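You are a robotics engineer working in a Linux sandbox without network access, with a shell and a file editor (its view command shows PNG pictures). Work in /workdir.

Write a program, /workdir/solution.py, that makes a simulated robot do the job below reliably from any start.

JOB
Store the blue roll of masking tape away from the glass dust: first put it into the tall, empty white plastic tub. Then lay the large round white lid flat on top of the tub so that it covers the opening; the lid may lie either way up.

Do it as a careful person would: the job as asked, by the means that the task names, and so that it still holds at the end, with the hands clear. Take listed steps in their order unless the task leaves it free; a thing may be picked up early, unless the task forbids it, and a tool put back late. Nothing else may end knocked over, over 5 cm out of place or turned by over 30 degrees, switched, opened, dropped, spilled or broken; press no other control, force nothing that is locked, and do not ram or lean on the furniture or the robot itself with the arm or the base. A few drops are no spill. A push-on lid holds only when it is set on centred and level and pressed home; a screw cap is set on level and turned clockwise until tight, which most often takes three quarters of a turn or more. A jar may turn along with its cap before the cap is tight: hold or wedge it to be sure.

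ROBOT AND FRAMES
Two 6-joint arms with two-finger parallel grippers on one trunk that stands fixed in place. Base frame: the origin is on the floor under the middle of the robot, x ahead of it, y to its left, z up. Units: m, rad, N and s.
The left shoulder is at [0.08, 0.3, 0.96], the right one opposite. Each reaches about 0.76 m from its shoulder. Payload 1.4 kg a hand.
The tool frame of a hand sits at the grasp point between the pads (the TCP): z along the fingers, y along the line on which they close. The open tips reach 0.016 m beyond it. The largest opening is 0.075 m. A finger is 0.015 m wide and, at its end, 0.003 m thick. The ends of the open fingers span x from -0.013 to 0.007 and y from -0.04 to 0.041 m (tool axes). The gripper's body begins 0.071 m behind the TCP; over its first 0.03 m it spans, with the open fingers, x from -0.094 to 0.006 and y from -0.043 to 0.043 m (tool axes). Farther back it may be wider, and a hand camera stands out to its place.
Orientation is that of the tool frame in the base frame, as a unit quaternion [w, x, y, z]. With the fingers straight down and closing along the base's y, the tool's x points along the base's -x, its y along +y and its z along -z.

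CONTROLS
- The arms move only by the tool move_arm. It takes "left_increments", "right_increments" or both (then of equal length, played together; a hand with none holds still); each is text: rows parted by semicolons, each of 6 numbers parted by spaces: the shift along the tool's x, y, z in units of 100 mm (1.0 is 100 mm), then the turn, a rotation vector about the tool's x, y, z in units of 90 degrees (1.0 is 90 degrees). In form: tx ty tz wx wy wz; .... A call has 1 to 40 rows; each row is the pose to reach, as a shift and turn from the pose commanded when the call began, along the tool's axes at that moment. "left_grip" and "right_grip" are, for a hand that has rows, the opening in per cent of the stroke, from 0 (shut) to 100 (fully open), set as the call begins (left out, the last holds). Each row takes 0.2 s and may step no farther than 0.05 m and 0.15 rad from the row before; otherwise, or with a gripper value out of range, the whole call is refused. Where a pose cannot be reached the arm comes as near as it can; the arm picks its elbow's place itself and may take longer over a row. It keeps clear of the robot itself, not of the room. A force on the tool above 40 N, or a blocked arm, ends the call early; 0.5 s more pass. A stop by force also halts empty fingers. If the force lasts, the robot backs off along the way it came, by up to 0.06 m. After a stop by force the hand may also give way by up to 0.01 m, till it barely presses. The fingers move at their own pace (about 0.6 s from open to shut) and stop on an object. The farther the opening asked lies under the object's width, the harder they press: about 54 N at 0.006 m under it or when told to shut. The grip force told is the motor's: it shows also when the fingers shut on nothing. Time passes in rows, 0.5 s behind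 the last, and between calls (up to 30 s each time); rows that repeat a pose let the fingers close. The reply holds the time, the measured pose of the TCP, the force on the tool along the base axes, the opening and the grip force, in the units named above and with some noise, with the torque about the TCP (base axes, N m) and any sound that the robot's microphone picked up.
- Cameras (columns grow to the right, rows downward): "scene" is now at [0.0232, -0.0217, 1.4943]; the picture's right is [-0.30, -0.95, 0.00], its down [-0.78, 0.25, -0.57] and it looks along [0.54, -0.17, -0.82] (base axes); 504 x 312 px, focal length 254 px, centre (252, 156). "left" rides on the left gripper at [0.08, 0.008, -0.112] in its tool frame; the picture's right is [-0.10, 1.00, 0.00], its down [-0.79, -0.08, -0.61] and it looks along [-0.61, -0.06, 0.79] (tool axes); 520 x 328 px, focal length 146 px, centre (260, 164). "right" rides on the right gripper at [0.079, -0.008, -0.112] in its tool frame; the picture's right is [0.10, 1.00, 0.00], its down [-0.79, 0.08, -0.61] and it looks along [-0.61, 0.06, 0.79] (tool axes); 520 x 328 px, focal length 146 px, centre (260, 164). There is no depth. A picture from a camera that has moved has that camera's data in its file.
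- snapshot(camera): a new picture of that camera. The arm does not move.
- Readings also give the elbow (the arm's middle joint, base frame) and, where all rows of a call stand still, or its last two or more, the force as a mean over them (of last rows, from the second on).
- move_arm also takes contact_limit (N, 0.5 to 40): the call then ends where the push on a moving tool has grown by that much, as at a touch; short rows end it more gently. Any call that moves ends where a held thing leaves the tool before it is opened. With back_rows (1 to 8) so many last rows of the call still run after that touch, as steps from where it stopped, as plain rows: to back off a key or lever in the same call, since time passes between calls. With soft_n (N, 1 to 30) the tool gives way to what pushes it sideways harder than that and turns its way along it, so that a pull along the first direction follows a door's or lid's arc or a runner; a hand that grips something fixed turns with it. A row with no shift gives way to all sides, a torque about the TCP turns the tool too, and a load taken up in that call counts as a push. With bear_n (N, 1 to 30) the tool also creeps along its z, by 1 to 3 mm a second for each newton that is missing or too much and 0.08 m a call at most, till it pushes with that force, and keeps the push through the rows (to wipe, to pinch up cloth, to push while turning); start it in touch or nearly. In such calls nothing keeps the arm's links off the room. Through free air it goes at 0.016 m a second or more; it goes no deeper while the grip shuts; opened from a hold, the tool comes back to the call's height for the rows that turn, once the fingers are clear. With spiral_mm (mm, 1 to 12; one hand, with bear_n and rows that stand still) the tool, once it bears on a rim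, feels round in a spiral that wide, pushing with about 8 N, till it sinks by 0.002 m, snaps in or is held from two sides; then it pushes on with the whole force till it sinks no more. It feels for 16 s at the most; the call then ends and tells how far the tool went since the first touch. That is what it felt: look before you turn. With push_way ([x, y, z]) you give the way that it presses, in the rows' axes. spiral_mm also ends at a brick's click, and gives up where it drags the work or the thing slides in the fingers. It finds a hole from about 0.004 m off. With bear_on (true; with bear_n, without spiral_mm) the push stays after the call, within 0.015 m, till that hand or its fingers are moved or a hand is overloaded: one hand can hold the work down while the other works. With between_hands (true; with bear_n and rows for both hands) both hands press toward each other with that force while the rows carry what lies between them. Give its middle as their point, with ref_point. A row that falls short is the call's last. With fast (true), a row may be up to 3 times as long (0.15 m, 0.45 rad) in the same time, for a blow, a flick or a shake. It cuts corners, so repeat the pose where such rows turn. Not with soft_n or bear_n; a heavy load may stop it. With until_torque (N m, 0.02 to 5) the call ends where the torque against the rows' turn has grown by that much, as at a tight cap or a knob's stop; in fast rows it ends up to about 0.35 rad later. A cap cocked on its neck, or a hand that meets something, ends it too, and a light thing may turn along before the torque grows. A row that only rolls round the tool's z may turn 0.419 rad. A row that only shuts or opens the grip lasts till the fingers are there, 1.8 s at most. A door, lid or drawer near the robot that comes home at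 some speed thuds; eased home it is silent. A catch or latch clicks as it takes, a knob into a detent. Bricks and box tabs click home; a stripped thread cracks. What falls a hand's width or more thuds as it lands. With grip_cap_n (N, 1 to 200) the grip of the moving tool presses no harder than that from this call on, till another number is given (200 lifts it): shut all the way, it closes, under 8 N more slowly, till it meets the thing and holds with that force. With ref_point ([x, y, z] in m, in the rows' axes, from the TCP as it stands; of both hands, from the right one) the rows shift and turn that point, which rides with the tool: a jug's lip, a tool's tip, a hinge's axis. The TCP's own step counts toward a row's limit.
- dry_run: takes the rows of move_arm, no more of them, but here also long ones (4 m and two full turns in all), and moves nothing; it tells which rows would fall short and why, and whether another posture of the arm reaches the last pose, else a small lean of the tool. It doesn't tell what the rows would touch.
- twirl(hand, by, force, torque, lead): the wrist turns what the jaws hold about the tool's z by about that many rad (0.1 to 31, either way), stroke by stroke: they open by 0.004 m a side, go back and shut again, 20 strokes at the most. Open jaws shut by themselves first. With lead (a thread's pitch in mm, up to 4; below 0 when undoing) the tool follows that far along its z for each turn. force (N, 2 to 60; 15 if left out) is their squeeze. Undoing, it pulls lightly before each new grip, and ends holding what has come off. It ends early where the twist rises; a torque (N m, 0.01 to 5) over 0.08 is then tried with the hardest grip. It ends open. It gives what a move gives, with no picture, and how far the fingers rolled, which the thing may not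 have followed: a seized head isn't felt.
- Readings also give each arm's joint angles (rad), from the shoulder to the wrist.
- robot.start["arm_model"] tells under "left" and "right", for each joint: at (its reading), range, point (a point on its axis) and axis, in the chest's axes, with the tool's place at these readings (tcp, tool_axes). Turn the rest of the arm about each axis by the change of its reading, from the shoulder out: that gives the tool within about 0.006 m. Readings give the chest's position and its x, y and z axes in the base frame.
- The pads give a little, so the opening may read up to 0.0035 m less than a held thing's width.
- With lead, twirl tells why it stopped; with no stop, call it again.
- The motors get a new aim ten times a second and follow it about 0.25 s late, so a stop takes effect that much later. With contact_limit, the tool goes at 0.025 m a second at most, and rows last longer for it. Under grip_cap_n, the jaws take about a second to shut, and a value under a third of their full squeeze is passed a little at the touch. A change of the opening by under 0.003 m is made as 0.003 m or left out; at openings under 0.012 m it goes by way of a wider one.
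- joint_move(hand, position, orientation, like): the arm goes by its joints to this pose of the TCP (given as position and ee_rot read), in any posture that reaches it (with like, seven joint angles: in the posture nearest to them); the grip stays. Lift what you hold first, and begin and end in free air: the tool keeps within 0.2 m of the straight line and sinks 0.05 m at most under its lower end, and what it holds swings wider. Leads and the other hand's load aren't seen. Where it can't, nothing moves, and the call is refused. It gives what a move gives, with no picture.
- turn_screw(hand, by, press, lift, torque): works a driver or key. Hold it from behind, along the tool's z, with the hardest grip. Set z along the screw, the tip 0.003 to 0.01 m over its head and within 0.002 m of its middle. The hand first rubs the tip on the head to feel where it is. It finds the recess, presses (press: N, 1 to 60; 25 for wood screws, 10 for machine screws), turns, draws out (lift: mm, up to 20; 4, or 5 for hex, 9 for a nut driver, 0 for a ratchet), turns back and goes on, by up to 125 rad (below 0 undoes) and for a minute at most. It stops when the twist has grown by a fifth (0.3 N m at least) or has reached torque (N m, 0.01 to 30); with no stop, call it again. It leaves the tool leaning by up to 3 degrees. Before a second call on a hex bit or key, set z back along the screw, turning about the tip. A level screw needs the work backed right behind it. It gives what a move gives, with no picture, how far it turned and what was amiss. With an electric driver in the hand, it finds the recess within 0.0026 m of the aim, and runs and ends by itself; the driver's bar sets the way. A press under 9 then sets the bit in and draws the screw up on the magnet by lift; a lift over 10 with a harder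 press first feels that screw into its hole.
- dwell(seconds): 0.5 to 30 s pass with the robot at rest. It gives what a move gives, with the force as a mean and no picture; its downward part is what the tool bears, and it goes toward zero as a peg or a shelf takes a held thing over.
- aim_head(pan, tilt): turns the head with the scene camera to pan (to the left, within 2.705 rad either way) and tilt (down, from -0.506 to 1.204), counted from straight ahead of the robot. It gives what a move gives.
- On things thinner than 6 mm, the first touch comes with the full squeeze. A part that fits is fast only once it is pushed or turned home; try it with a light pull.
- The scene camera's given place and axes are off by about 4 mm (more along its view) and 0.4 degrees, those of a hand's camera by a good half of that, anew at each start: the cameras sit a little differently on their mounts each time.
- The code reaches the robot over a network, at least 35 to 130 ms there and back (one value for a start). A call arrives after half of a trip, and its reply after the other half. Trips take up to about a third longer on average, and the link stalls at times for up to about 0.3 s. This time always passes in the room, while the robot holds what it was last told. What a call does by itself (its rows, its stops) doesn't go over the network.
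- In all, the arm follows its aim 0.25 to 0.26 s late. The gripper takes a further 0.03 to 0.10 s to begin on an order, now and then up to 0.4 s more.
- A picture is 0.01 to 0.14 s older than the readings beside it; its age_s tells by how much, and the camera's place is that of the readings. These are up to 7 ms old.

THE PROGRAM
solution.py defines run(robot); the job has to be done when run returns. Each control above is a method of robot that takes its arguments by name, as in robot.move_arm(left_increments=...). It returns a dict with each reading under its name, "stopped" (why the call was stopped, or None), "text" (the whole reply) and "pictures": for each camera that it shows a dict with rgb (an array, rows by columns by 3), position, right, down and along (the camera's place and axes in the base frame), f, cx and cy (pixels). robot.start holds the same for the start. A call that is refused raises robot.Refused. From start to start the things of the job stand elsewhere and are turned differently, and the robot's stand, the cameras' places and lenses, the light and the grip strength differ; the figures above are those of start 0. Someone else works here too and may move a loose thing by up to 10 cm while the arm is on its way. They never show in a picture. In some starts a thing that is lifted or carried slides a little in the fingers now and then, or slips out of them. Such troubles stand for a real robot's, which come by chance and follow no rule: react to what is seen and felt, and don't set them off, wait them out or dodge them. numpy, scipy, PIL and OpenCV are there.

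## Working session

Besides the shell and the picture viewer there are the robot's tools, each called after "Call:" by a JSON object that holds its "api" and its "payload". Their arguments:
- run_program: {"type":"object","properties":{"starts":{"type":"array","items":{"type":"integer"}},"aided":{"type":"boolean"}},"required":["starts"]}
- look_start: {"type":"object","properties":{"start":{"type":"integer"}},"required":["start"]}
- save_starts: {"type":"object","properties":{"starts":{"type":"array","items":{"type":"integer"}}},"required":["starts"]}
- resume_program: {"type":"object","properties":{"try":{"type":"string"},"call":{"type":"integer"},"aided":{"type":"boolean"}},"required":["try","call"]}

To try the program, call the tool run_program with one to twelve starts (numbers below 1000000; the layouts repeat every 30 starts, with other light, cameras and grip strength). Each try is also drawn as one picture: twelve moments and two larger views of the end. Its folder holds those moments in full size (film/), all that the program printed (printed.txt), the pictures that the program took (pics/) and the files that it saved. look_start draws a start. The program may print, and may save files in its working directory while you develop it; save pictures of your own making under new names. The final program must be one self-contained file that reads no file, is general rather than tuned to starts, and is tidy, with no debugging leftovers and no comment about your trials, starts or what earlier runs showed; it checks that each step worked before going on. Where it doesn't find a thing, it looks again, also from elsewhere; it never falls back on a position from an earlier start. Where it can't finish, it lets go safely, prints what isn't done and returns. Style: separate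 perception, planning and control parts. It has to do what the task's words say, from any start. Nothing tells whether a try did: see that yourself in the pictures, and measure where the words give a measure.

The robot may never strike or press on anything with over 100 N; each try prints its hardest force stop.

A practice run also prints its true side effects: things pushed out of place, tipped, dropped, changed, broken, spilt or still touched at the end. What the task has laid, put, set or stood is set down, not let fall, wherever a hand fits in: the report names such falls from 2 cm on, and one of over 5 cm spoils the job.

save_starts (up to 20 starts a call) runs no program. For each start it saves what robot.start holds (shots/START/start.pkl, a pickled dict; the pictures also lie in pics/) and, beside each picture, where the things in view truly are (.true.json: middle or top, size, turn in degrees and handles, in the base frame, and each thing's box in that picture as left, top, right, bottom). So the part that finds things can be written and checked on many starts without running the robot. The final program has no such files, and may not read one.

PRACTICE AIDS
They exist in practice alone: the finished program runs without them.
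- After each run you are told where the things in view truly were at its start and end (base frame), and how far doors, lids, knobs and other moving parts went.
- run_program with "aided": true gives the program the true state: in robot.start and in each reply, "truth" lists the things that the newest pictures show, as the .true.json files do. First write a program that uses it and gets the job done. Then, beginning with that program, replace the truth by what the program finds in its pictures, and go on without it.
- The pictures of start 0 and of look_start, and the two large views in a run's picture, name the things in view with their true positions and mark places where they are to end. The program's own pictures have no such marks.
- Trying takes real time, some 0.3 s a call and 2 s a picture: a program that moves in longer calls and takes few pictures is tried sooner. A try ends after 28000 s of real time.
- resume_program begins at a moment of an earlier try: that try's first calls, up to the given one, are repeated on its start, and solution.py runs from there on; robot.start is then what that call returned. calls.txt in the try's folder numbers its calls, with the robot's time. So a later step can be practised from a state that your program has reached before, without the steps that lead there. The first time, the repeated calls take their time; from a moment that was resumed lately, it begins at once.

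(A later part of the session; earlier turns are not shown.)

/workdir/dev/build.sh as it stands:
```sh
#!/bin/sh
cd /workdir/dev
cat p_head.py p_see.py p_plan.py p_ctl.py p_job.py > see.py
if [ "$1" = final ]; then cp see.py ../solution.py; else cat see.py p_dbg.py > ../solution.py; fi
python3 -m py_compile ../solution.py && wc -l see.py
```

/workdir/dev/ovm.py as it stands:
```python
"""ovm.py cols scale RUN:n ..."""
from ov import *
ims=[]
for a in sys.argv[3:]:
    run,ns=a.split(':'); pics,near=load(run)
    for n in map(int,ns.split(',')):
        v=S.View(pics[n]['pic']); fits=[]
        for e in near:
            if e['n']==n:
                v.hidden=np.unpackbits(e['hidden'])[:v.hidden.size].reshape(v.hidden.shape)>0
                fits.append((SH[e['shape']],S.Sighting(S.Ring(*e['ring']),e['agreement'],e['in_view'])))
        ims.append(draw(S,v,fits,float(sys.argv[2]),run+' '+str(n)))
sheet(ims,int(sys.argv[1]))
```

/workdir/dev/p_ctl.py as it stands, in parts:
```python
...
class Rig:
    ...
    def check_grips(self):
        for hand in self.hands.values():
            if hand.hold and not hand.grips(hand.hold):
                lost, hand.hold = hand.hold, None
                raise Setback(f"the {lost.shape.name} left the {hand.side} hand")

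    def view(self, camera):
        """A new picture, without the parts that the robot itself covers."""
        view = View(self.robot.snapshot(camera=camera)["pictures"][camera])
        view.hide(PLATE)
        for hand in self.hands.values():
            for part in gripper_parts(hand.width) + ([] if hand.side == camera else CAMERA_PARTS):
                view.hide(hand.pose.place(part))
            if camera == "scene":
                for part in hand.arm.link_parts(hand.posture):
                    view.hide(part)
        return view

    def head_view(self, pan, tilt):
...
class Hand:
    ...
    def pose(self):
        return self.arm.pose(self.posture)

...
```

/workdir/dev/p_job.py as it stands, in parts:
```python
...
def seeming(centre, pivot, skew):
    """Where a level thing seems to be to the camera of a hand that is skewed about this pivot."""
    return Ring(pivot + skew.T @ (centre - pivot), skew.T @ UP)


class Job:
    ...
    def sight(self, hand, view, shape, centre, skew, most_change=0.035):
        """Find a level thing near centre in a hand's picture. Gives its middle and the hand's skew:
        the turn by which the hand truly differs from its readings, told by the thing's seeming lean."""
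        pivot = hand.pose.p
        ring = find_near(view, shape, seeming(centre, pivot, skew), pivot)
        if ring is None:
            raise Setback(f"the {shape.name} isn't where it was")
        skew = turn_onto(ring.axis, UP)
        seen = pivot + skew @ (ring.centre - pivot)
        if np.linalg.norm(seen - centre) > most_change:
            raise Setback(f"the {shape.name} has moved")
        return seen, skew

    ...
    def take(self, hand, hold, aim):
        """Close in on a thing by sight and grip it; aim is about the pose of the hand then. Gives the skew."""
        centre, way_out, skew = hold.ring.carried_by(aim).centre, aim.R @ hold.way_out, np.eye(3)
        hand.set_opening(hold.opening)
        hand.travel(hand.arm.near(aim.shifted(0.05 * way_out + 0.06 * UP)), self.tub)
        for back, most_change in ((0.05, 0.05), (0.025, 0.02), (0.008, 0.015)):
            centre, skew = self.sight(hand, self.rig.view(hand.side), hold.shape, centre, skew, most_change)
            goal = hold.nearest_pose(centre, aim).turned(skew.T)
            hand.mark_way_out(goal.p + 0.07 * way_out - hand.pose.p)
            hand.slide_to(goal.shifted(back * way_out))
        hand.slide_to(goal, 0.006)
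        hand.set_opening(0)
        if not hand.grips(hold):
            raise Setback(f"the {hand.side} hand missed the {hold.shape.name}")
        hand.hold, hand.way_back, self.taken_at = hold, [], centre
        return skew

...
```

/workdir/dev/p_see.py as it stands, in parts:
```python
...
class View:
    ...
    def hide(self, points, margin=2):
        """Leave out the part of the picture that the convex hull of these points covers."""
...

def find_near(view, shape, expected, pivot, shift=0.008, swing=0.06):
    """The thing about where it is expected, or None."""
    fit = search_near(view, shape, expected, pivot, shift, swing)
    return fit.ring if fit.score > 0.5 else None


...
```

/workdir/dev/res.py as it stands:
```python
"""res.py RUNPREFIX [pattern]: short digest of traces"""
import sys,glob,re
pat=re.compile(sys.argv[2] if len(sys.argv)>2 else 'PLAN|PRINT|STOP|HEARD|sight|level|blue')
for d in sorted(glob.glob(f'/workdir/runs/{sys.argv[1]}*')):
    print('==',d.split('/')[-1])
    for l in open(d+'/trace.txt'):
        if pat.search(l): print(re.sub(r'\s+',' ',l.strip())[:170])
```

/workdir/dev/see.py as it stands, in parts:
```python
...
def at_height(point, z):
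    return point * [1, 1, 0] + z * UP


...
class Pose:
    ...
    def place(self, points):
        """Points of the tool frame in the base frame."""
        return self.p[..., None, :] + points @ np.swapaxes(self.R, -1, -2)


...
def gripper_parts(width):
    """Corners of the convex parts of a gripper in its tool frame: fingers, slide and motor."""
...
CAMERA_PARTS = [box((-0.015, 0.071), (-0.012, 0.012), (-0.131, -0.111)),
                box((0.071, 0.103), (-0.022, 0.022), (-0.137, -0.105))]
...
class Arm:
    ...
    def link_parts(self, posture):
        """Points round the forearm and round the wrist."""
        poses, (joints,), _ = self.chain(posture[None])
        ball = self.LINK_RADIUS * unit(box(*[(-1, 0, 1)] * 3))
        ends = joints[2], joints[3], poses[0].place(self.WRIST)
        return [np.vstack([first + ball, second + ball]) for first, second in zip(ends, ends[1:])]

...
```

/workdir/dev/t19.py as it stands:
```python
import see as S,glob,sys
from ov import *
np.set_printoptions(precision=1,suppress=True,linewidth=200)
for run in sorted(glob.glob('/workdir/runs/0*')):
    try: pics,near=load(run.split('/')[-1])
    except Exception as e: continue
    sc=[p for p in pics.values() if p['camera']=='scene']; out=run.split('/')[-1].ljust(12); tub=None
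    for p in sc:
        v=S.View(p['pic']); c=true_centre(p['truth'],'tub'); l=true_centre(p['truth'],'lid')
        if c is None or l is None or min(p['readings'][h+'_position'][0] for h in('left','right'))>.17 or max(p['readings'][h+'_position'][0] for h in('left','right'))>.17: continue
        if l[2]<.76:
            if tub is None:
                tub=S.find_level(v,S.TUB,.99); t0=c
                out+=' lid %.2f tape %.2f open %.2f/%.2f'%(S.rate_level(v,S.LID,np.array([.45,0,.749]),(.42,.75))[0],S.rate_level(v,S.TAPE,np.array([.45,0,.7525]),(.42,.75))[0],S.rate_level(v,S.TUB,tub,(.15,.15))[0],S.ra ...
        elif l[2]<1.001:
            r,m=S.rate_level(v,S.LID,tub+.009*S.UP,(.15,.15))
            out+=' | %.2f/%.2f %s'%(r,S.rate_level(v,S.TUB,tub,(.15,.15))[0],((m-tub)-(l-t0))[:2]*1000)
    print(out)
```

View /workdir/pics/m.png

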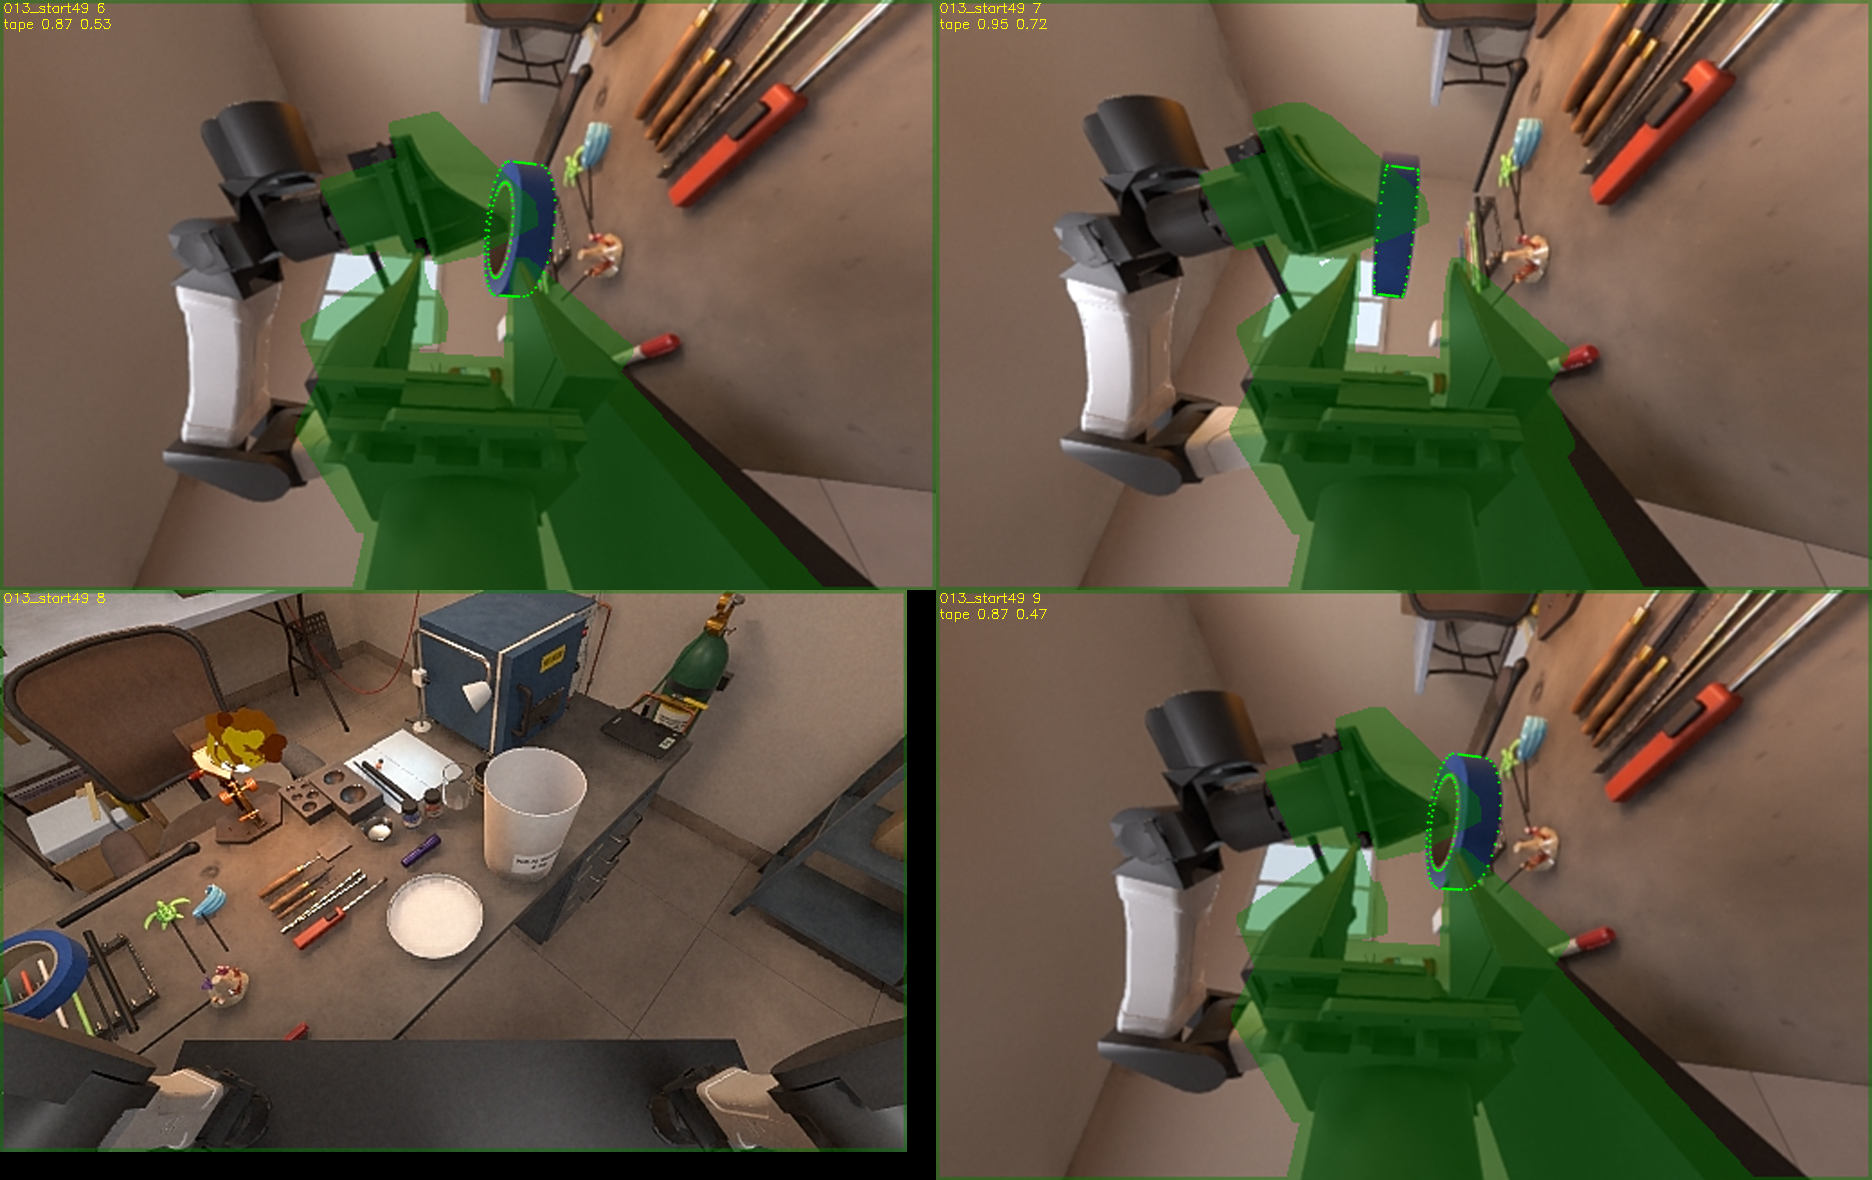

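```bash
cd /workdir/dev; python3 - <<'E'
s=open('p_job.py').read()
s=s.replace('''        ring = find_near(view, shape, seeming(centre, pivot, skew), pivot)
''','''        ring = find_near(view, shape, seeming(centre, pivot, skew), pivot, shift=max(0.008, most_change / 4))
''')
s=s.replace('''        seen = pivot + skew @ (ring.centre - pivot)
        if np''','''        seen = pivot + skew @ (ring.centre - pivot)
        if abs((view.position - ring.centre) @ ring.axis) < shape.height:   # edge-on, only its height shows well
            seen = at_height(centre, seen[2])
        if np''')
s=s.replace("((0.05, 0.05), (0.025, 0.02), (0.008, 0.015))","((0.05, 0.06), (0.025, 0.02), (0.008, 0.015))")
open('p_job.py','w').write(s)
s=open('p_see.py').read()
s=s.replace("def find_near(view, shape, expected, pivot, shift=0.008, swing=0.06):","def find_near(view, shape, expected, pivot, shift, swing=0.06):")
open('p_see.py','w').write(s)
s=open('p_ctl.py').read()
old=s[s.index("        for hand in self.hands.values():\n            for part in gripper_parts"):s.index("        return view\n")]
new='''        for hand in self.hands.values():
            if camera == hand.side:
                parts = [hand.pose.place(part) for part in gripper_parts(hand.width)]
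            elif camera == "scene":
                parts = [hand.pose.place(part) for part in gripper_parts(hand.width) + CAMERA_PARTS]
                parts += hand.arm.link_parts(hand.posture)
            else:
                parts = []
            for part in parts:
                view.hide(part)
'''
new='''        for hand in self.hands.values() if camera == "scene" else [self.hands[camera]]:
            for part in gripper_parts(hand.width):
                view.hide(hand.pose.place(part))
            if camera == "scene":
                for part in [*map(hand.pose.place, CAMERA_PARTS), *hand.arm.link_parts(hand.posture)]:
                    view.hide(part)
'''
s=s.replace(old,new)
open('p_ctl.py','w').write(s)
E
./build.sh; cat ov.py | head -60; time python3 t19.py
```

```text
1270 see.py
"""ov.py RUN cols scale n1 n2 ... : overlays of logged fits"""
import sys,see as S
from viz import *
def load(run):
    _,log=pickle.load(open(f'/workdir/runs/{run}/log.pkl','rb'))
    return {e['n']:e for e in log if e['kind']=='pic'},[e for e in log if e['kind']=='near']
SH={'tape':S.TAPE,'lid':S.LID,'tub':S.TUB}
if __name__=='__main__':
    pics,near=load(sys.argv[1]); ims=[]
    for n in map(int,sys.argv[4:]):
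        v=S.View(pics[n]['pic']); fits=[]
        for e in near:
            if e['n']==n:
                v.hidden=np.unpackbits(e['hidden'])[:v.hidden.size].reshape(v.hidden.shape)>0
                fits.append((SH[e['shape']],S.Sighting(S.Ring(*e['ring']),e['agreement'],e['in_view'])))
        ims.append(draw(S,v,fits,float(sys.argv[3]),str(n)))
    sheet(ims,int(sys.argv[2]))
008_start0   lid 0.90 tape 0.84 open 0.77/0.35
009_start0   lid 0.91 tape 0.84 open 0.77/0.34 | 0.82/0.37 [ 1.3 -1.3] | 0.82/0.37 [ 1.3 -1.3] | 0.46/0.36 [4.  2.5] | 0.79/0.35 [-3.9 -0.5] | 0.80/0.32 [ 1.4 -1.4] | 0.82/0.39 [ 1.4 -1.4] | 0.81/0.38 [ 1.5 -1.3] | 0.47/0.39 [4.1 2.4] | 0.77/0.36 [-3.8 -0.7] | 0.80/0.37 [ 1.5 -1.4] | 0.80/0.38 [ 1.9 -0.8] | 0.79/0.37 [ 2.  -0.9] | 0.47/0.40 [4.4 3.2] | 0.76/0.36 [-3.5  0.2] | 0.81/0.37 [ 1.8 -0.7] | 0.82/0.37 [ 1.6 -1.6] | 0.82/0.36 [ 1.5 -1.7] | 0.47/0.39 [4.3 2.6] | 0.78/0.35 [-3.7 -1. ] | 0.79/0.37 [ 1.4 -1.5] | 0.80/0.32 [ 1.7 -1. ] | 0.80/0.32 [ 1.7 -1. ] | 0.44/0.38 [4.4 2.5] | 0.77/0.36 [-3.6 -0.5] | 0.82/0.37 [ 1.7 -1.3] | 0.79/0.32 [ 2.  -1.3]
009_start14  lid 0.84 tape 0.85 open 0.82/0.47 | 0.64/0.35 [ 1.4 -0.8]
009_start2   lid 0.85 tape 0.82 open 0.76/0.43
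010_start0   lid 0.90 tape 0.85 open 0.75/0.32 | 0.77/0.36 [ 0.7 -0.9]
010_start19  lid 0.91 tape 0.90 open 0.81/0.54 | 0.77/0.48 [ 2.4 -0.1]
010_start2   lid 0.85 tape 0.83 open 0.76/0.44 | 0.71/0.41 [ 1.3 -0.9] | 0.72/0.41 [ 1.3 -0.9] | 0.71/0.39 [ 2.1 -0.4] | 0.71/0.39 [ 2.1 -0.4] | 0.69/0.40 [ 1.7 -0.4]
010_start21  lid 0.89 tape 0.50 open 0.77/0.49
010_start3   lid 0.84 tape 0.82 open 0.76/0.43 | 0.71/0.38 [ 1.1 -0.7]
010_start7   lid 0.88 tape 0.91 open 0.68/0.40 | 0.71/0.37 [ 0.7 -2.3]
011_start1   lid 0.86 tape 0.87 open 0.71/0.47
011_start10  lid 0.83 tape 0.84 open 0.73/0.43 | 0.63/0.37 [ 1.3 -0.9] | 0.68/0.35 [ 1.6 -0.8]
011_start12  lid 0.84 tape 0.87 open 0.75/0.47 | 0.70/0.41 [ 1.1 -0.7] | 0.70/0.40 [ 1.2 -1.2]
011_start13  lid 0.86 tape 0.84 open 0.82/0.36 | 0.84/0.41 [ 0.9 -0.5] | 0.82/0.41 [ 1.  -1.5] | 0.82/0.41 [ 1.5 -0.9]
011_start15  lid 0.83 tape 0.87 open 0.84/0.44 | 0.76/0.38 [ 1.5 -1.5] | 0.76/0.41 [ 1.3 -1.5] | 0.79/0.41 [ 0.9 -1.1]
011_start21  lid 0.88 tape 0.52 open 0.78/0.47
011_start6   lid 0.92 tape 0.84 open 0.80/0.42 | 0.71/0.39 [ 1.7 -1.4] | 0.69/0.40 [ 1.3 -1.7]
011_start9   lid 0.90 tape 0.89 open 0.83/0.45
012_start1   lid 0.85 tape 0.87 open 0.71/0.46 | 0.60/0.37 [ 1.1 -1.3]
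012_start16  lid 0.85 tape 0.87 open 0.78/0.41 | 0.80/0.49 [ 1.3 -1. ]
012_start17  lid 0.85 tape 0.84 open 0.79/0.48 | 0.65/0.37 [ 1.  -1.3]
012_start18  lid 0.87 tape 0.89 open 0.85/0.44 | 0.82/0.43 [ 1.4 -1.2]
012_start20  lid 0.88 tape 0.89 open 0.86/0.43 | 0.78/0.45 [ 1.8 -1.2]
012_start21  lid 0.89 tape 0.51 open 0.77/0.50 | 0.84/0.40 [ 0.8 -0.1] | 0.84/0.40 [ 0.8 -0.1] | 0.79/0.39 [1.  0.2]
012_start22  lid 0.86 tape 0.86 open 0.86/0.46 | 0.76/0.41 [ 1.1 -2.7]
012_start9   lid 0.89 tape 0.89 open 0.82/0.45 | 0.81/0.43 [ 1.4 -1. ]
013_start22  lid 0.86 tape 0.88 open 0.88/0.44 | 0.76/0.40 [ 1.4 -2. ] | 0.76/0.42 [ 1.8 -2.1] | 0.75/0.34 [ 1.4 -1.6]
013_start23  lid 0.84 tape 0.85 open 0.72/0.43 | 0.72/0.38 [ 0.2 -1.4]
013_start24  lid 0.88 tape 0.88 open 0.82/0.52 | 0.75/0.44 [ 2.  -1.4]
013_start25  lid 0.89 tape 0.91 open 0.80/0.47 | 0.69/0.45 [ 2.6 -1.4]
013_start27  lid 0.85 tape 0.87 open 0.70/0.49 | 0.67/0.35 [ 2.5 -2.1] | 0.66/0.36 [ 1.8 -1.3] | 0.66/0.35 [ 1.  -1.1]
013_start28  lid 0.83 tape 0.85 open 0.71/0.48 | 0.76/0.42 [ 0.4 -1.3]
013_start29  lid 0.88 tape 0.88 open 0.83/0.43 | 0.71/0.41 [ 2.  -0.5]
013_start49  lid 0.91 tape 0.90 open 0.81/0.55 | 0.70/0.42 [ 2.3 -0.2]
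real	0m57.063s
user	0m56.793s
sys	0m0.488s
```

```bash
cd /workdir/dev; python3 ovm.py 2 1.8 012_start21:1,2; python3 res.py 012_start21 'level|PLAN|PRINT|blue'
```

```text
== 012_start21
17.0 pic 1 level tub 0.99 [582. 49.2 990. ] err [-11. 3.2 0. ]
17.0 pic 1 level tape 0.7525 [218.7 480.5 752.5] err [-3.3 3.5 0.5]
17.0 PLAN tape left [ 3.4 47. 9.3] slant 20 at [265. 472.4 762.4] carrier left [-0.3 0. -0.9] cost 0.2 12.0
57.1 blue 0.000
57.1 PRINT Setback: the tape isn't seen in the tub.
66.2 pic 9 level tub 0.99 [585.5 46. 990. ] err [-11.5 3. 0. ]
66.2 pic 9 level tape 0.7525 None
68.6 pic 10 level tape 0.7525 None
71.0 pic 11 level tape 0.7525 None
79.8 pic 12 level tape 0.7525 None
88.3 pic 13 level tape 0.7525 None
96.3 blue 0.052
105.5 pic 15 level tub 0.99 [585.6 46. 990. ] err [-11.4 3. 0. ]
105.5 pic 15 level lid 0.749 [347.4 278.4 749. ] err [-3.6 5.4 0. ]
105.5 PLAN lid left [ 8.3 105.2 8.3] slant 45 at [383.4 179.5 760.8] carrier left [-0.7 0. -0.7] cost 1.4 2.5
145.6 PLAN lid left [ 8.3 105.2 8.3] slant 45 at [ 501.6 -10.5 1010.8] carrier left [-0.7 0. -0.7] cost 1.4 1.4
157.8 PRINT Setback: the left arm can't reach its aim.
169.9 PLAN lid left [ 8.3 105.2 8.3] slant 45 at [ 501.7 -10.5 1010.8] carrier left [-0.7 0. -0.7] cost 1.4 1.4
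202.7 PRINT Done: the tape is in the tub and the lid covers it.
```

View /workdir/pics/m.png

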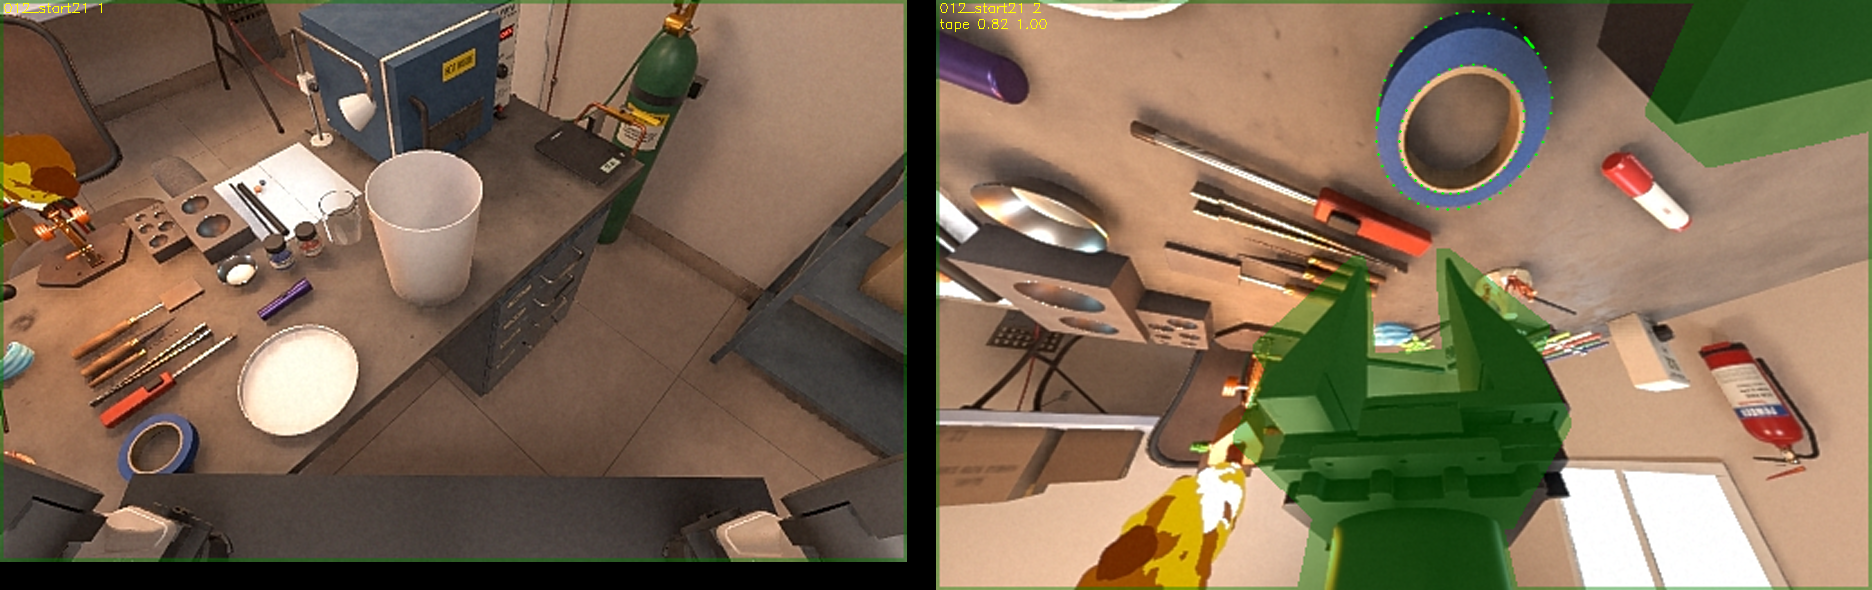

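```bash
cd /workdir/dev; for r in 012_ 013_; do python3 res.py $r 'OFFSET \[|PRINT Setb| arc '; done
```

```text
== 012_start1
28.2 PRINT Setback: the tape has moved.
146.4 pic 21 arc None None
146.4 PRINT Setback: the tub's rim isn't seen under the lid.
162.4 pic 24 arc [7.2 3.9 0.1] agr 0.94 view 0.08
172.8 OFFSET [ 3.2 -0.6 0. ] true [ 2. 1. 999.]
== 012_start16
127.8 pic 18 arc [ 5.2 -2.6 -0.2] agr 0.79 view 0.27
136.8 OFFSET [ 1.1 -1.6 0. ] true [ 0. -1. 999.]
== 012_start17
125.2 pic 18 arc [-0.7 -6.6 -0.3] agr 0.76 view 0.36
135.3 OFFSET [ 0.3 -1.8 0. ] true [ -1. 0. 999.]
== 012_start18
120.6 pic 18 arc [0.8 1.5 0. ] agr 0.89 view 0.16
130.8 OFFSET [-0.7 0.6 0. ] true [ -2. 2. 999.]
== 012_start20
125.5 pic 18 arc [ 3.4 -2.5 -0.4] agr 0.80 view 0.35
135.0 OFFSET [1.6 0.1 0. ] true [ 0. 1. 999.]
== 012_start21
57.1 PRINT Setback: the tape isn't seen in the tub.
131.5 pic 21 arc [ 5. -6.2 -0.3] agr 0.84 view 0.20
145.6 OFFSET [ 7.1 -3.9 0. ] true [ 6. -4. 999.]
157.8 PRINT Setback: the left arm can't reach its aim.
169.9 OFFSET [ 7.2 -3.9 0. ] true [ 6. -4. 999.]
169.9 OFFSET [ 7.2 -3.9 0. ] true [ 6. -4. 999.]
189.5 pic 32 arc [-1.5 -2.4 0. ] agr 0.89 view 0.15
202.7 OFFSET [-0.6 1.4 0. ] true [ -2. 1. 999.]
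== 012_start22
124.5 pic 18 arc [-5.2 8.6 0.3] agr 0.92 view 0.19
133.0 OFFSET [ 1.1 -1.8 0. ] true [ -1. 0. 999.]
== 012_start9
27.2 PRINT Setback: the tape isn't where it was.
143.5 pic 21 arc [ 0.6 1.8 -0.1] agr 0.90 view 0.18
153.3 OFFSET [ 2.4 -2. 0. ] true [ 1. -1. 999.]
== 013_start22
36.7 PRINT Setback: the tape left the left hand.
56.2 PRINT Setback: the tape isn't where it was.
175.8 pic 26 arc [-4.8 6.3 0.3] agr 0.87 view 0.35
184.8 OFFSET [ 5.5 -2.1 0. ] true [ 4. 0. 999.]
199.6 pic 33 arc [ 3. -2.6 -0.2] agr 0.88 view 0.39
208.8 OFFSET [ 6.9 -0.1 0. ] true [ 5. 2. 999.]
223.6 pic 40 arc [ 3.1 -3.2 -0.3] agr 0.89 view 0.38
232.6 OFFSET [ 4.6 -2.7 0. ] true [ 3. -1. 999.]
== 013_start23
120.6 pic 19 arc [-0.2 -5.6 0. ] agr 0.71 view 0.39
130.4 OFFSET [ 4.5 -1. 0. ] true [ 4. 0. 999.]
== 013_start24
118.1 PRINT Setback: the lid left the right hand.
153.0 pic 23 arc [-1.2 -2.7 -0.1] agr 0.87 view 0.40
162.4 OFFSET [ 1.4 -1.9 0. ] true [ -1. -1. 999.]
== 013_start25
126.6 pic 19 arc [-1.6 -2.4 0. ] agr 0.85 view 0.41
137.9 OFFSET [ 2.1 -0.8 0. ] true [ 0. 0. 999.]
== 013_start27
45.5 PRINT Setback: the tape isn't where it was.
138.2 PRINT Setback: the lid has moved.
169.7 PRINT Setback: the lid left the right hand.
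208.0 pic 28 arc [ 0.4 -9.8 -0.3] agr 0.59 view 0.41
217.6 OFFSET [ 7.1 -1.4 0. ] true [ 4. 1. 999.]
233.1 pic 35 arc [ 3.6 2.9 -0.1] agr 0.85 view 0.37
243.1 OFFSET [3.3 4.5 0. ] true [ 1. 6. 999.]
258.7 pic 42 arc [1.7 3.7 0.4] agr 0.87 view 0.36
268.4 OFFSET [0.6 2.6 0. ] true [ -1. 4. 999.]
== 013_start28
29.2 PRINT Setback: the tape has moved.
77.2 PRINT Setback: the tape has moved.
120.8 PRINT Setback: the tape has moved.
162.2 PRINT Setback: the tape has moved.
317.6 pic 36 arc [ 2.5 -0.8 0. ] agr 0.83 view 0.34
328.0 OFFSET [ 3.6 -0.2 0. ] true [ 3. 1. 999.]
== 013_start29
119.0 PRINT Setback: the lid left the right hand.
147.2 PRINT Setback: the lid left the right hand.
186.8 pic 28 arc [4.1 9.5 0.4] agr 0.88 view 0.31
198.1 OFFSET [3.2 0.7 0. ] true [ 1. 1. 999.]
== 013_start49
55.9 PRINT Setback: the tape has moved.
163.0 pic 22 arc [ 1.2 -3.8 -0.4] agr 0.70 view 0.49
175.3 OFFSET [ 3.4 -2.3 0. ] true [ 1. -2. 999.]
```

Call:
{"api": "run_program", "payload": {"starts": [57,58,79,81,52,35], "aided": true}}

```text
start 57: the program ran to its end; ended at 153 s after 89 calls; force stops 0; side effects: none; picture: runs/014_start57/film.png
truly, at the start (base frame, m): masking tape middle [0.533, 0.227, 0.752], turned -155.0 degrees; kiln wash tub middle [0.483, -0.316, 0.865], turned -35.0 degrees; kiln wash tub lid middle [0.489, -0.014, 0.749], turned -14.0 degrees; marker pen middle [0.5, 0.42, 0.749], turned -90.0 degrees
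truly, at the end (base frame, m): masking tape middle [0.501, -0.33, 0.756], turned 29.0 degrees; kiln wash tub middle [0.484, -0.316, 0.865], turned -35.0 degrees; kiln wash tub lid middle [0.484, -0.312, 0.999], turned -19.0 degrees
truly, parts that move: lighter button slides from 0 (shut) to 6 (open) mm: -0 at the start, -0 to -0 on the way, -0 at the end; tweezer arm turns from 0 (shut) to 5 (open) degrees: -0 at the start, -0 to -0 on the way, -0 at the end; ultraviolet lamp slider slides from 0 (shut) to 8 (open) mm: -0 at the start, -0 to -0 on the way, -0 at the end; kiln door turns from 0 (shut) to 92 (open) degrees: 0 at the start, 0 to 0 on the way, 0 at the end; kiln rod flap turns from 0 (shut) to 120 (open) degrees: -0 at the start, -0 to -0 on the way, -0 at the end
Done: the tape is in the tub and the lid covers it.

start 58: the program ran to its end; ended at 140 s after 70 calls; force stops 0; side effects: none; picture: runs/014_start58/film.png
truly, at the start (base frame, m): masking tape middle [0.495, 0.082, 0.752], turned 24.0 degrees; kiln wash tub middle [0.55, -0.412, 0.865], turned -54.0 degrees; kiln wash tub lid middle [0.532, -0.13, 0.749], turned -10.0 degrees; marker pen middle [0.55, 0.32, 0.749], turned -90.0 degrees; coral base on its handle middle [0.724, 0.391, 0.767], turned -90.0 degrees; spark lighter middle [0.705, 0.058, 0.75], turned -90.0 degrees; lighter button middle [0.705, 0.087, 0.761], slid to -0.0 (shut 0.0, open 0.006); ultraviolet hand lamp middle [0.705, -0.177, 0.754], turned -90.0 degrees; glass mashing tweezers middle [0.75, 0.075, 0.748], turned -90.0 degrees; hood fan switch middle [0.665, 0.64, 0.777], turned to 0.0 degrees (shut 0.0, open 90.0)
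truly, at the end (base frame, m): masking tape middle [0.561, -0.429, 0.8], turned -85.0 degrees; kiln wash tub middle [0.55, -0.412, 0.865], turned -54.0 degrees; kiln wash tub lid middle [0.55, -0.412, 0.999], turned -4.0 degrees
truly, parts that move: lighter button slides from 0 (shut) to 6 (open) mm: -0 at the start, -0 to -0 on the way, -0 at the end; hood fan switch turns from 0 (shut) to 90 (open) degrees: 0 at the start, 0 to 0 on the way, 0 at the end; tweezer arm turns from 0 (shut) to 5 (open) degrees: -0 at the start, -0 to -0 on the way, -0 at the end; kiln rod flap turns from 0 (shut) to 120 (open) degrees: -0 at the start, -0 to -0 on the way, -0 at the end; kiln door turns from 0 (shut) to 92 (open) degrees: 0 at the start, 0 to 0 on the way, 0 at the end; ultraviolet lamp slider slides from 0 (shut) to 8 (open) mm: -0 at the start, -0 to -0 on the way, -0 at the end
Done: the tape is in the tub and the lid covers it.

start 79: the program ran to its end; ended at 161 s after 91 calls; force stops 0; side effects: none; picture: runs/014_start79/film.png
truly, at the start (base frame, m): masking tape middle [0.272, 0.211, 0.752], turned -118.0 degrees; kiln wash tub middle [0.617, -0.154, 0.865], turned -70.0 degrees; kiln wash tub lid middle [0.445, 0.049, 0.749], turned -45.0 degrees; lighter button middle [0.437, 0.277, 0.761], slid to -0.0 (shut 0.0, open 0.006); spark lighter middle [0.458, 0.256, 0.75], turned -45.0 degrees; glass mashing tweezers middle [0.477, 0.301, 0.748], turned -45.0 degrees; tweezer arm middle [0.501, 0.294, 0.748], turned to -0.0 degrees (shut 0.0, open 5.0); tungsten pick middle [0.499, 0.343, 0.747], turned -45.0 degrees; graphite reamer middle [0.521, 0.362, 0.749], turned -45.0 degrees; coral base on its handle middle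 [0.235, 0.505, 0.767], turned -45.0 degrees; graphite paddle middle [0.582, 0.373, 0.75], turned -45.0 degrees; marker pen middle [0.163, 0.332, 0.749], turned -45.0 degrees; blue wave on its handle middle [0.429, 0.518, 0.77], turned 46.0 degrees; ultraviolet hand lamp middle [0.624, 0.09, 0.754], turned -45.0 degrees; frit dish middle [0.693, 0.205, 0.753], turned -45.0 degrees; green turtle on its handle middle [0.399, 0.604, 0.748], turned 45.0 degrees
truly, at the end (base frame, m): masking tape middle [0.636, -0.15, 0.756], turned -29.0 degrees; kiln wash tub middle [0.617, -0.154, 0.865], turned -70.0 degrees; kiln wash tub lid middle [0.616, -0.15, 0.999], turned -61.0 degrees; coral base on its handle middle [0.235, 0.505, 0.767], turned -45.0 degrees; clear glass tube middle [0.297, 0.692, 0.766], turned 45.0 degrees; marker pen middle [0.163, 0.332, 0.749], turned -45.0 degrees; thin clear rod middle [0.276, 0.714, 0.761], turned 45.0 degrees; white glass rod middle [0.228, 0.752, 0.761], turned 45.0 degrees; luminescent green rod middle [0.258, 0.739, 0.761], turned 45.0 degrees; coral glass rod middle [0.205, 0.772, 0.761], turned 45.0 degrees; rod rack middle [0.244, 0.746, 0.753], turned -45.0 degrees; sea green glass rod middle [0.196, 0.805, 0.761], turned 45.0 degrees; blue wave on its handle middle [0.429, 0.518, 0.77], turned 46.0 degrees; green turtle on its handle middle [0.399, 0.604, 0.748], turned 45.0 degrees
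truly, parts that move: lighter button slides from 0 (shut) to 6 (open) mm: -0 at the start, -0 to -0 on the way, -0 at the end; tweezer arm turns from 0 (shut) to 5 (open) degrees: -0 at the start, -0 to -0 on the way, -0 at the end; hood fan switch turns from 0 (shut) to 90 (open) degrees: 0 at the start, 0 to 0 on the way, 0 at the end
Done: the tape is in the tub and the lid covers it.

start 81: the program ran to its end; ended at 191 s after 114 calls; force stops 0; side effects: none; picture: runs/014_start81/film.png
truly, at the start (base frame, m): masking tape middle [0.222, 0.477, 0.752], turned 121.0 degrees; kiln wash tub middle [0.593, 0.046, 0.865], turned 90.0 degrees; kiln wash tub lid middle [0.351, 0.273, 0.749], turned 58.0 degrees; coral base on its handle middle [0.129, 0.753, 0.767], turned -45.0 degrees; spark lighter middle [0.352, 0.504, 0.75], turned -45.0 degrees; marker pen middle [0.057, 0.58, 0.749], turned -45.0 degrees; lighter button middle [0.331, 0.525, 0.761], slid to -0.0 (shut 0.0, open 0.006); tungsten pick middle [0.392, 0.59, 0.747], turned -45.0 degrees; glass mashing tweezers middle [0.371, 0.548, 0.748], turned -45.0 degrees; graphite reamer middle [0.415, 0.61, 0.749], turned -45.0 degrees; tweezer arm middle [0.395, 0.541, 0.748], turned to -0.0 degrees (shut 0.0, open 5.0); blue wave on its handle middle [0.323, 0.766, 0.77], turned 46.0 degrees; graphite paddle middle [0.476, 0.62, 0.75], turned -45.0 degrees; green turtle on its handle middle [0.293, 0.851, 0.748], turned 45.0 degrees; clear glass tube middle [0.191, 0.94, 0.766], turned 45.0 degrees; thin clear rod middle [0.17, 0.961, 0.761], turned 45.0 degrees
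truly, at the end (base frame, m): kiln wash tub middle [0.598, 0.045, 0.865], turned 89.0 degrees; kiln wash tub lid middle [0.603, 0.036, 0.999], turned -21.0 degrees; lighter button middle [0.331, 0.525, 0.761], slid to -0.0 (shut 0.0, open 0.006); spark lighter middle [0.352, 0.504, 0.75], turned -45.0 degrees; glass mashing tweezers middle [0.371, 0.548, 0.748], turned -45.0 degrees; tungsten pick middle [0.392, 0.59, 0.747], turned -45.0 degrees; tweezer arm middle [0.395, 0.541, 0.748], turned to -0.0 degrees (shut 0.0, open 5.0); graphite reamer middle [0.415, 0.61, 0.749], turned -45.0 degrees
truly, parts that move: lighter button slides from 0 (shut) to 6 (open) mm: -0 at the start, -0 to -0 on the way, -0 at the end; tweezer arm turns from 0 (shut) to 5 (open) degrees: -0 at the start, -0 to -0 on the way, -0 at the end; ultraviolet lamp slider slides from 0 (shut) to 8 (open) mm: -0 at the start, -0 to -0 on the way, -0 at the end; kiln door turns from 0 (shut) to 92 (open) degrees: 0 at the start, 0 to 0 on the way, 0 at the end; kiln rod flap turns from 0 (shut) to 120 (open) degrees: -0 at the start, -0 to -0 on the way, -0 at the end
Setback: the tape left the left hand.
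Setback: the tape isn't seen in the tub.
Setback: no arm reaches the lid.
Setback: no arm reaches the lid.
Setback: no arm reaches the lid.
Setback: no arm reaches the lid.
Setback: no arm reaches the lid.
Setback: no arm reaches the lid.
Setback: no arm reaches the lid.
Setback: no arm reaches the lid.
Setback: no arm reaches the lid.
Setback: no arm reaches the lid.
Not done: the tape is in the tub, but the lid does not cover it.

start 52: the program ran to its end; ended at 157 s after 91 calls; force stops 0; side effects: none; picture: runs/014_start52/film.png
truly, at the start (base frame, m): masking tape middle [0.555, 0.135, 0.752], turned 160.0 degrees; kiln wash tub middle [0.443, -0.474, 0.865], turned -1.0 degrees; kiln wash tub lid middle [0.501, -0.108, 0.749], turned 11.0 degrees; marker pen middle [0.5, 0.32, 0.749], turned -90.0 degrees; coral base on its handle middle [0.674, 0.391, 0.767], turned -90.0 degrees; ultraviolet hand lamp middle [0.655, -0.177, 0.754], turned -90.0 degrees; lid middle [0.735, -0.295, 0.81], turned -90.0 degrees; spark lighter middle [0.655, 0.058, 0.75], turned -90.0 degrees; quench jar middle [0.725, -0.38, 0.79], turned -90.0 degrees; lighter button middle [0.655, 0.087, 0.761], slid to -0.0 (shut 0.0, open 0.006); coral frit jar middle [0.735, -0.295, 0.776], turned -90.0 degrees; lid middle [0.75, -0.23, 0.81], turned -90.0 degrees; scrap glass tin middle [0.7, -0.485, 0.77], turned -90.0 degrees; cobalt frit jar middle [0.75, -0.23, 0.776], turned -90.0 degrees; glass mashing tweezers middle [0.7, 0.075, 0.748], turned -90.0 degrees; tungsten pick middle [0.745, 0.09, 0.747], turned -90.0 degrees
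truly, at the end (base frame, m): masking tape middle [0.445, -0.498, 0.8], turned 59.0 degrees; kiln wash tub middle [0.443, -0.474, 0.865], turned 0.0 degrees; kiln wash tub lid middle [0.446, -0.474, 0.999], turned -43.0 degrees
truly, parts that move: lighter button slides from 0 (shut) to 6 (open) mm: -0 at the start, -0 to -0 on the way, -0 at the end; tweezer arm turns from 0 (shut) to 5 (open) degrees: -0 at the start, -0 to -0 on the way, -0 at the end; ultraviolet lamp slider slides from 0 (shut) to 8 (open) mm: -0 at the start, -0 to -0 on the way, -0 at the end; kiln rod flap turns from 0 (shut) to 120 (open) degrees: -0 at the start, -0 to -0 on the way, -0 at the end; kiln door turns from 0 (shut) to 92 (open) degrees: 0 at the start, 0 to 0 on the way, 0 at the end; top drawer slides from 0 (shut) to 290 (open) mm: 0 at the start, 0 to 0 on the way, 0 at the end
Done: the tape is in the tub and the lid covers it.

start 35: the program ran to its end; ended at 165 s after 91 calls; force stops 0; side effects: none; picture: runs/014_start35/film.png
truly, at the start (base frame, m): masking tape middle [0.45, 0.211, 0.752], turned -73.0 degrees; kiln wash tub middle [0.493, -0.289, 0.865], turned 87.0 degrees; kiln wash tub lid middle [0.5, -0.03, 0.749], turned -90.0 degrees; marker pen middle [0.5, 0.37, 0.749], turned -90.0 degrees; coral base on its handle middle [0.674, 0.441, 0.767], turned -90.0 degrees; spark lighter middle [0.655, 0.108, 0.75], turned -90.0 degrees; lighter button middle [0.655, 0.137, 0.761], slid to -0.0 (shut 0.0, open 0.006); glass mashing tweezers middle [0.7, 0.125, 0.748], turned -90.0 degrees; ultraviolet hand lamp middle [0.655, -0.127, 0.754], turned -90.0 degrees; tungsten pick middle [0.745, 0.14, 0.747], turned -90.0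 degrees; tweezer arm middle [0.712, 0.103, 0.748], turned to -0.0 degrees (shut 0.0, open 5.0); graphite reamer middle [0.775, 0.138, 0.749], turned -90.0 degrees; lid middle [0.735, -0.245, 0.81], turned -90.0 degrees; quench jar middle [0.725, -0.33, 0.79], turned -90.0 degrees; coral frit jar middle [0.735, -0.245, 0.776], turned -90.0 degrees
truly, at the end (base frame, m): masking tape middle [0.534, -0.29, 0.8], turned -95.0 degrees; kiln wash tub middle [0.493, -0.289, 0.865], turned 87.0 degrees; kiln wash tub lid middle [0.494, -0.292, 0.999], turned -31.0 degrees
truly, parts that move: lighter button slides from 0 (shut) to 6 (open) mm: -0 at the start, -0 to -0 on the way, -0 at the end; tweezer arm turns from 0 (shut) to 5 (open) degrees: -0 at the start, -0 to -0 on the way, -0 at the end; kiln door turns from 0 (shut) to 92 (open) degrees: 0 at the start, 0 to 0 on the way, 0 at the end; kiln rod flap turns from 0 (shut) to 120 (open) degrees: -0 at the start, -0 to -0 on the way, -0 at the end; ultraviolet lamp slider slides from 0 (shut) to 8 (open) mm: -0 at the start, -0 to -0 on the way, -0 at the end
Done: the tape is in the tub and the lid covers it.
```

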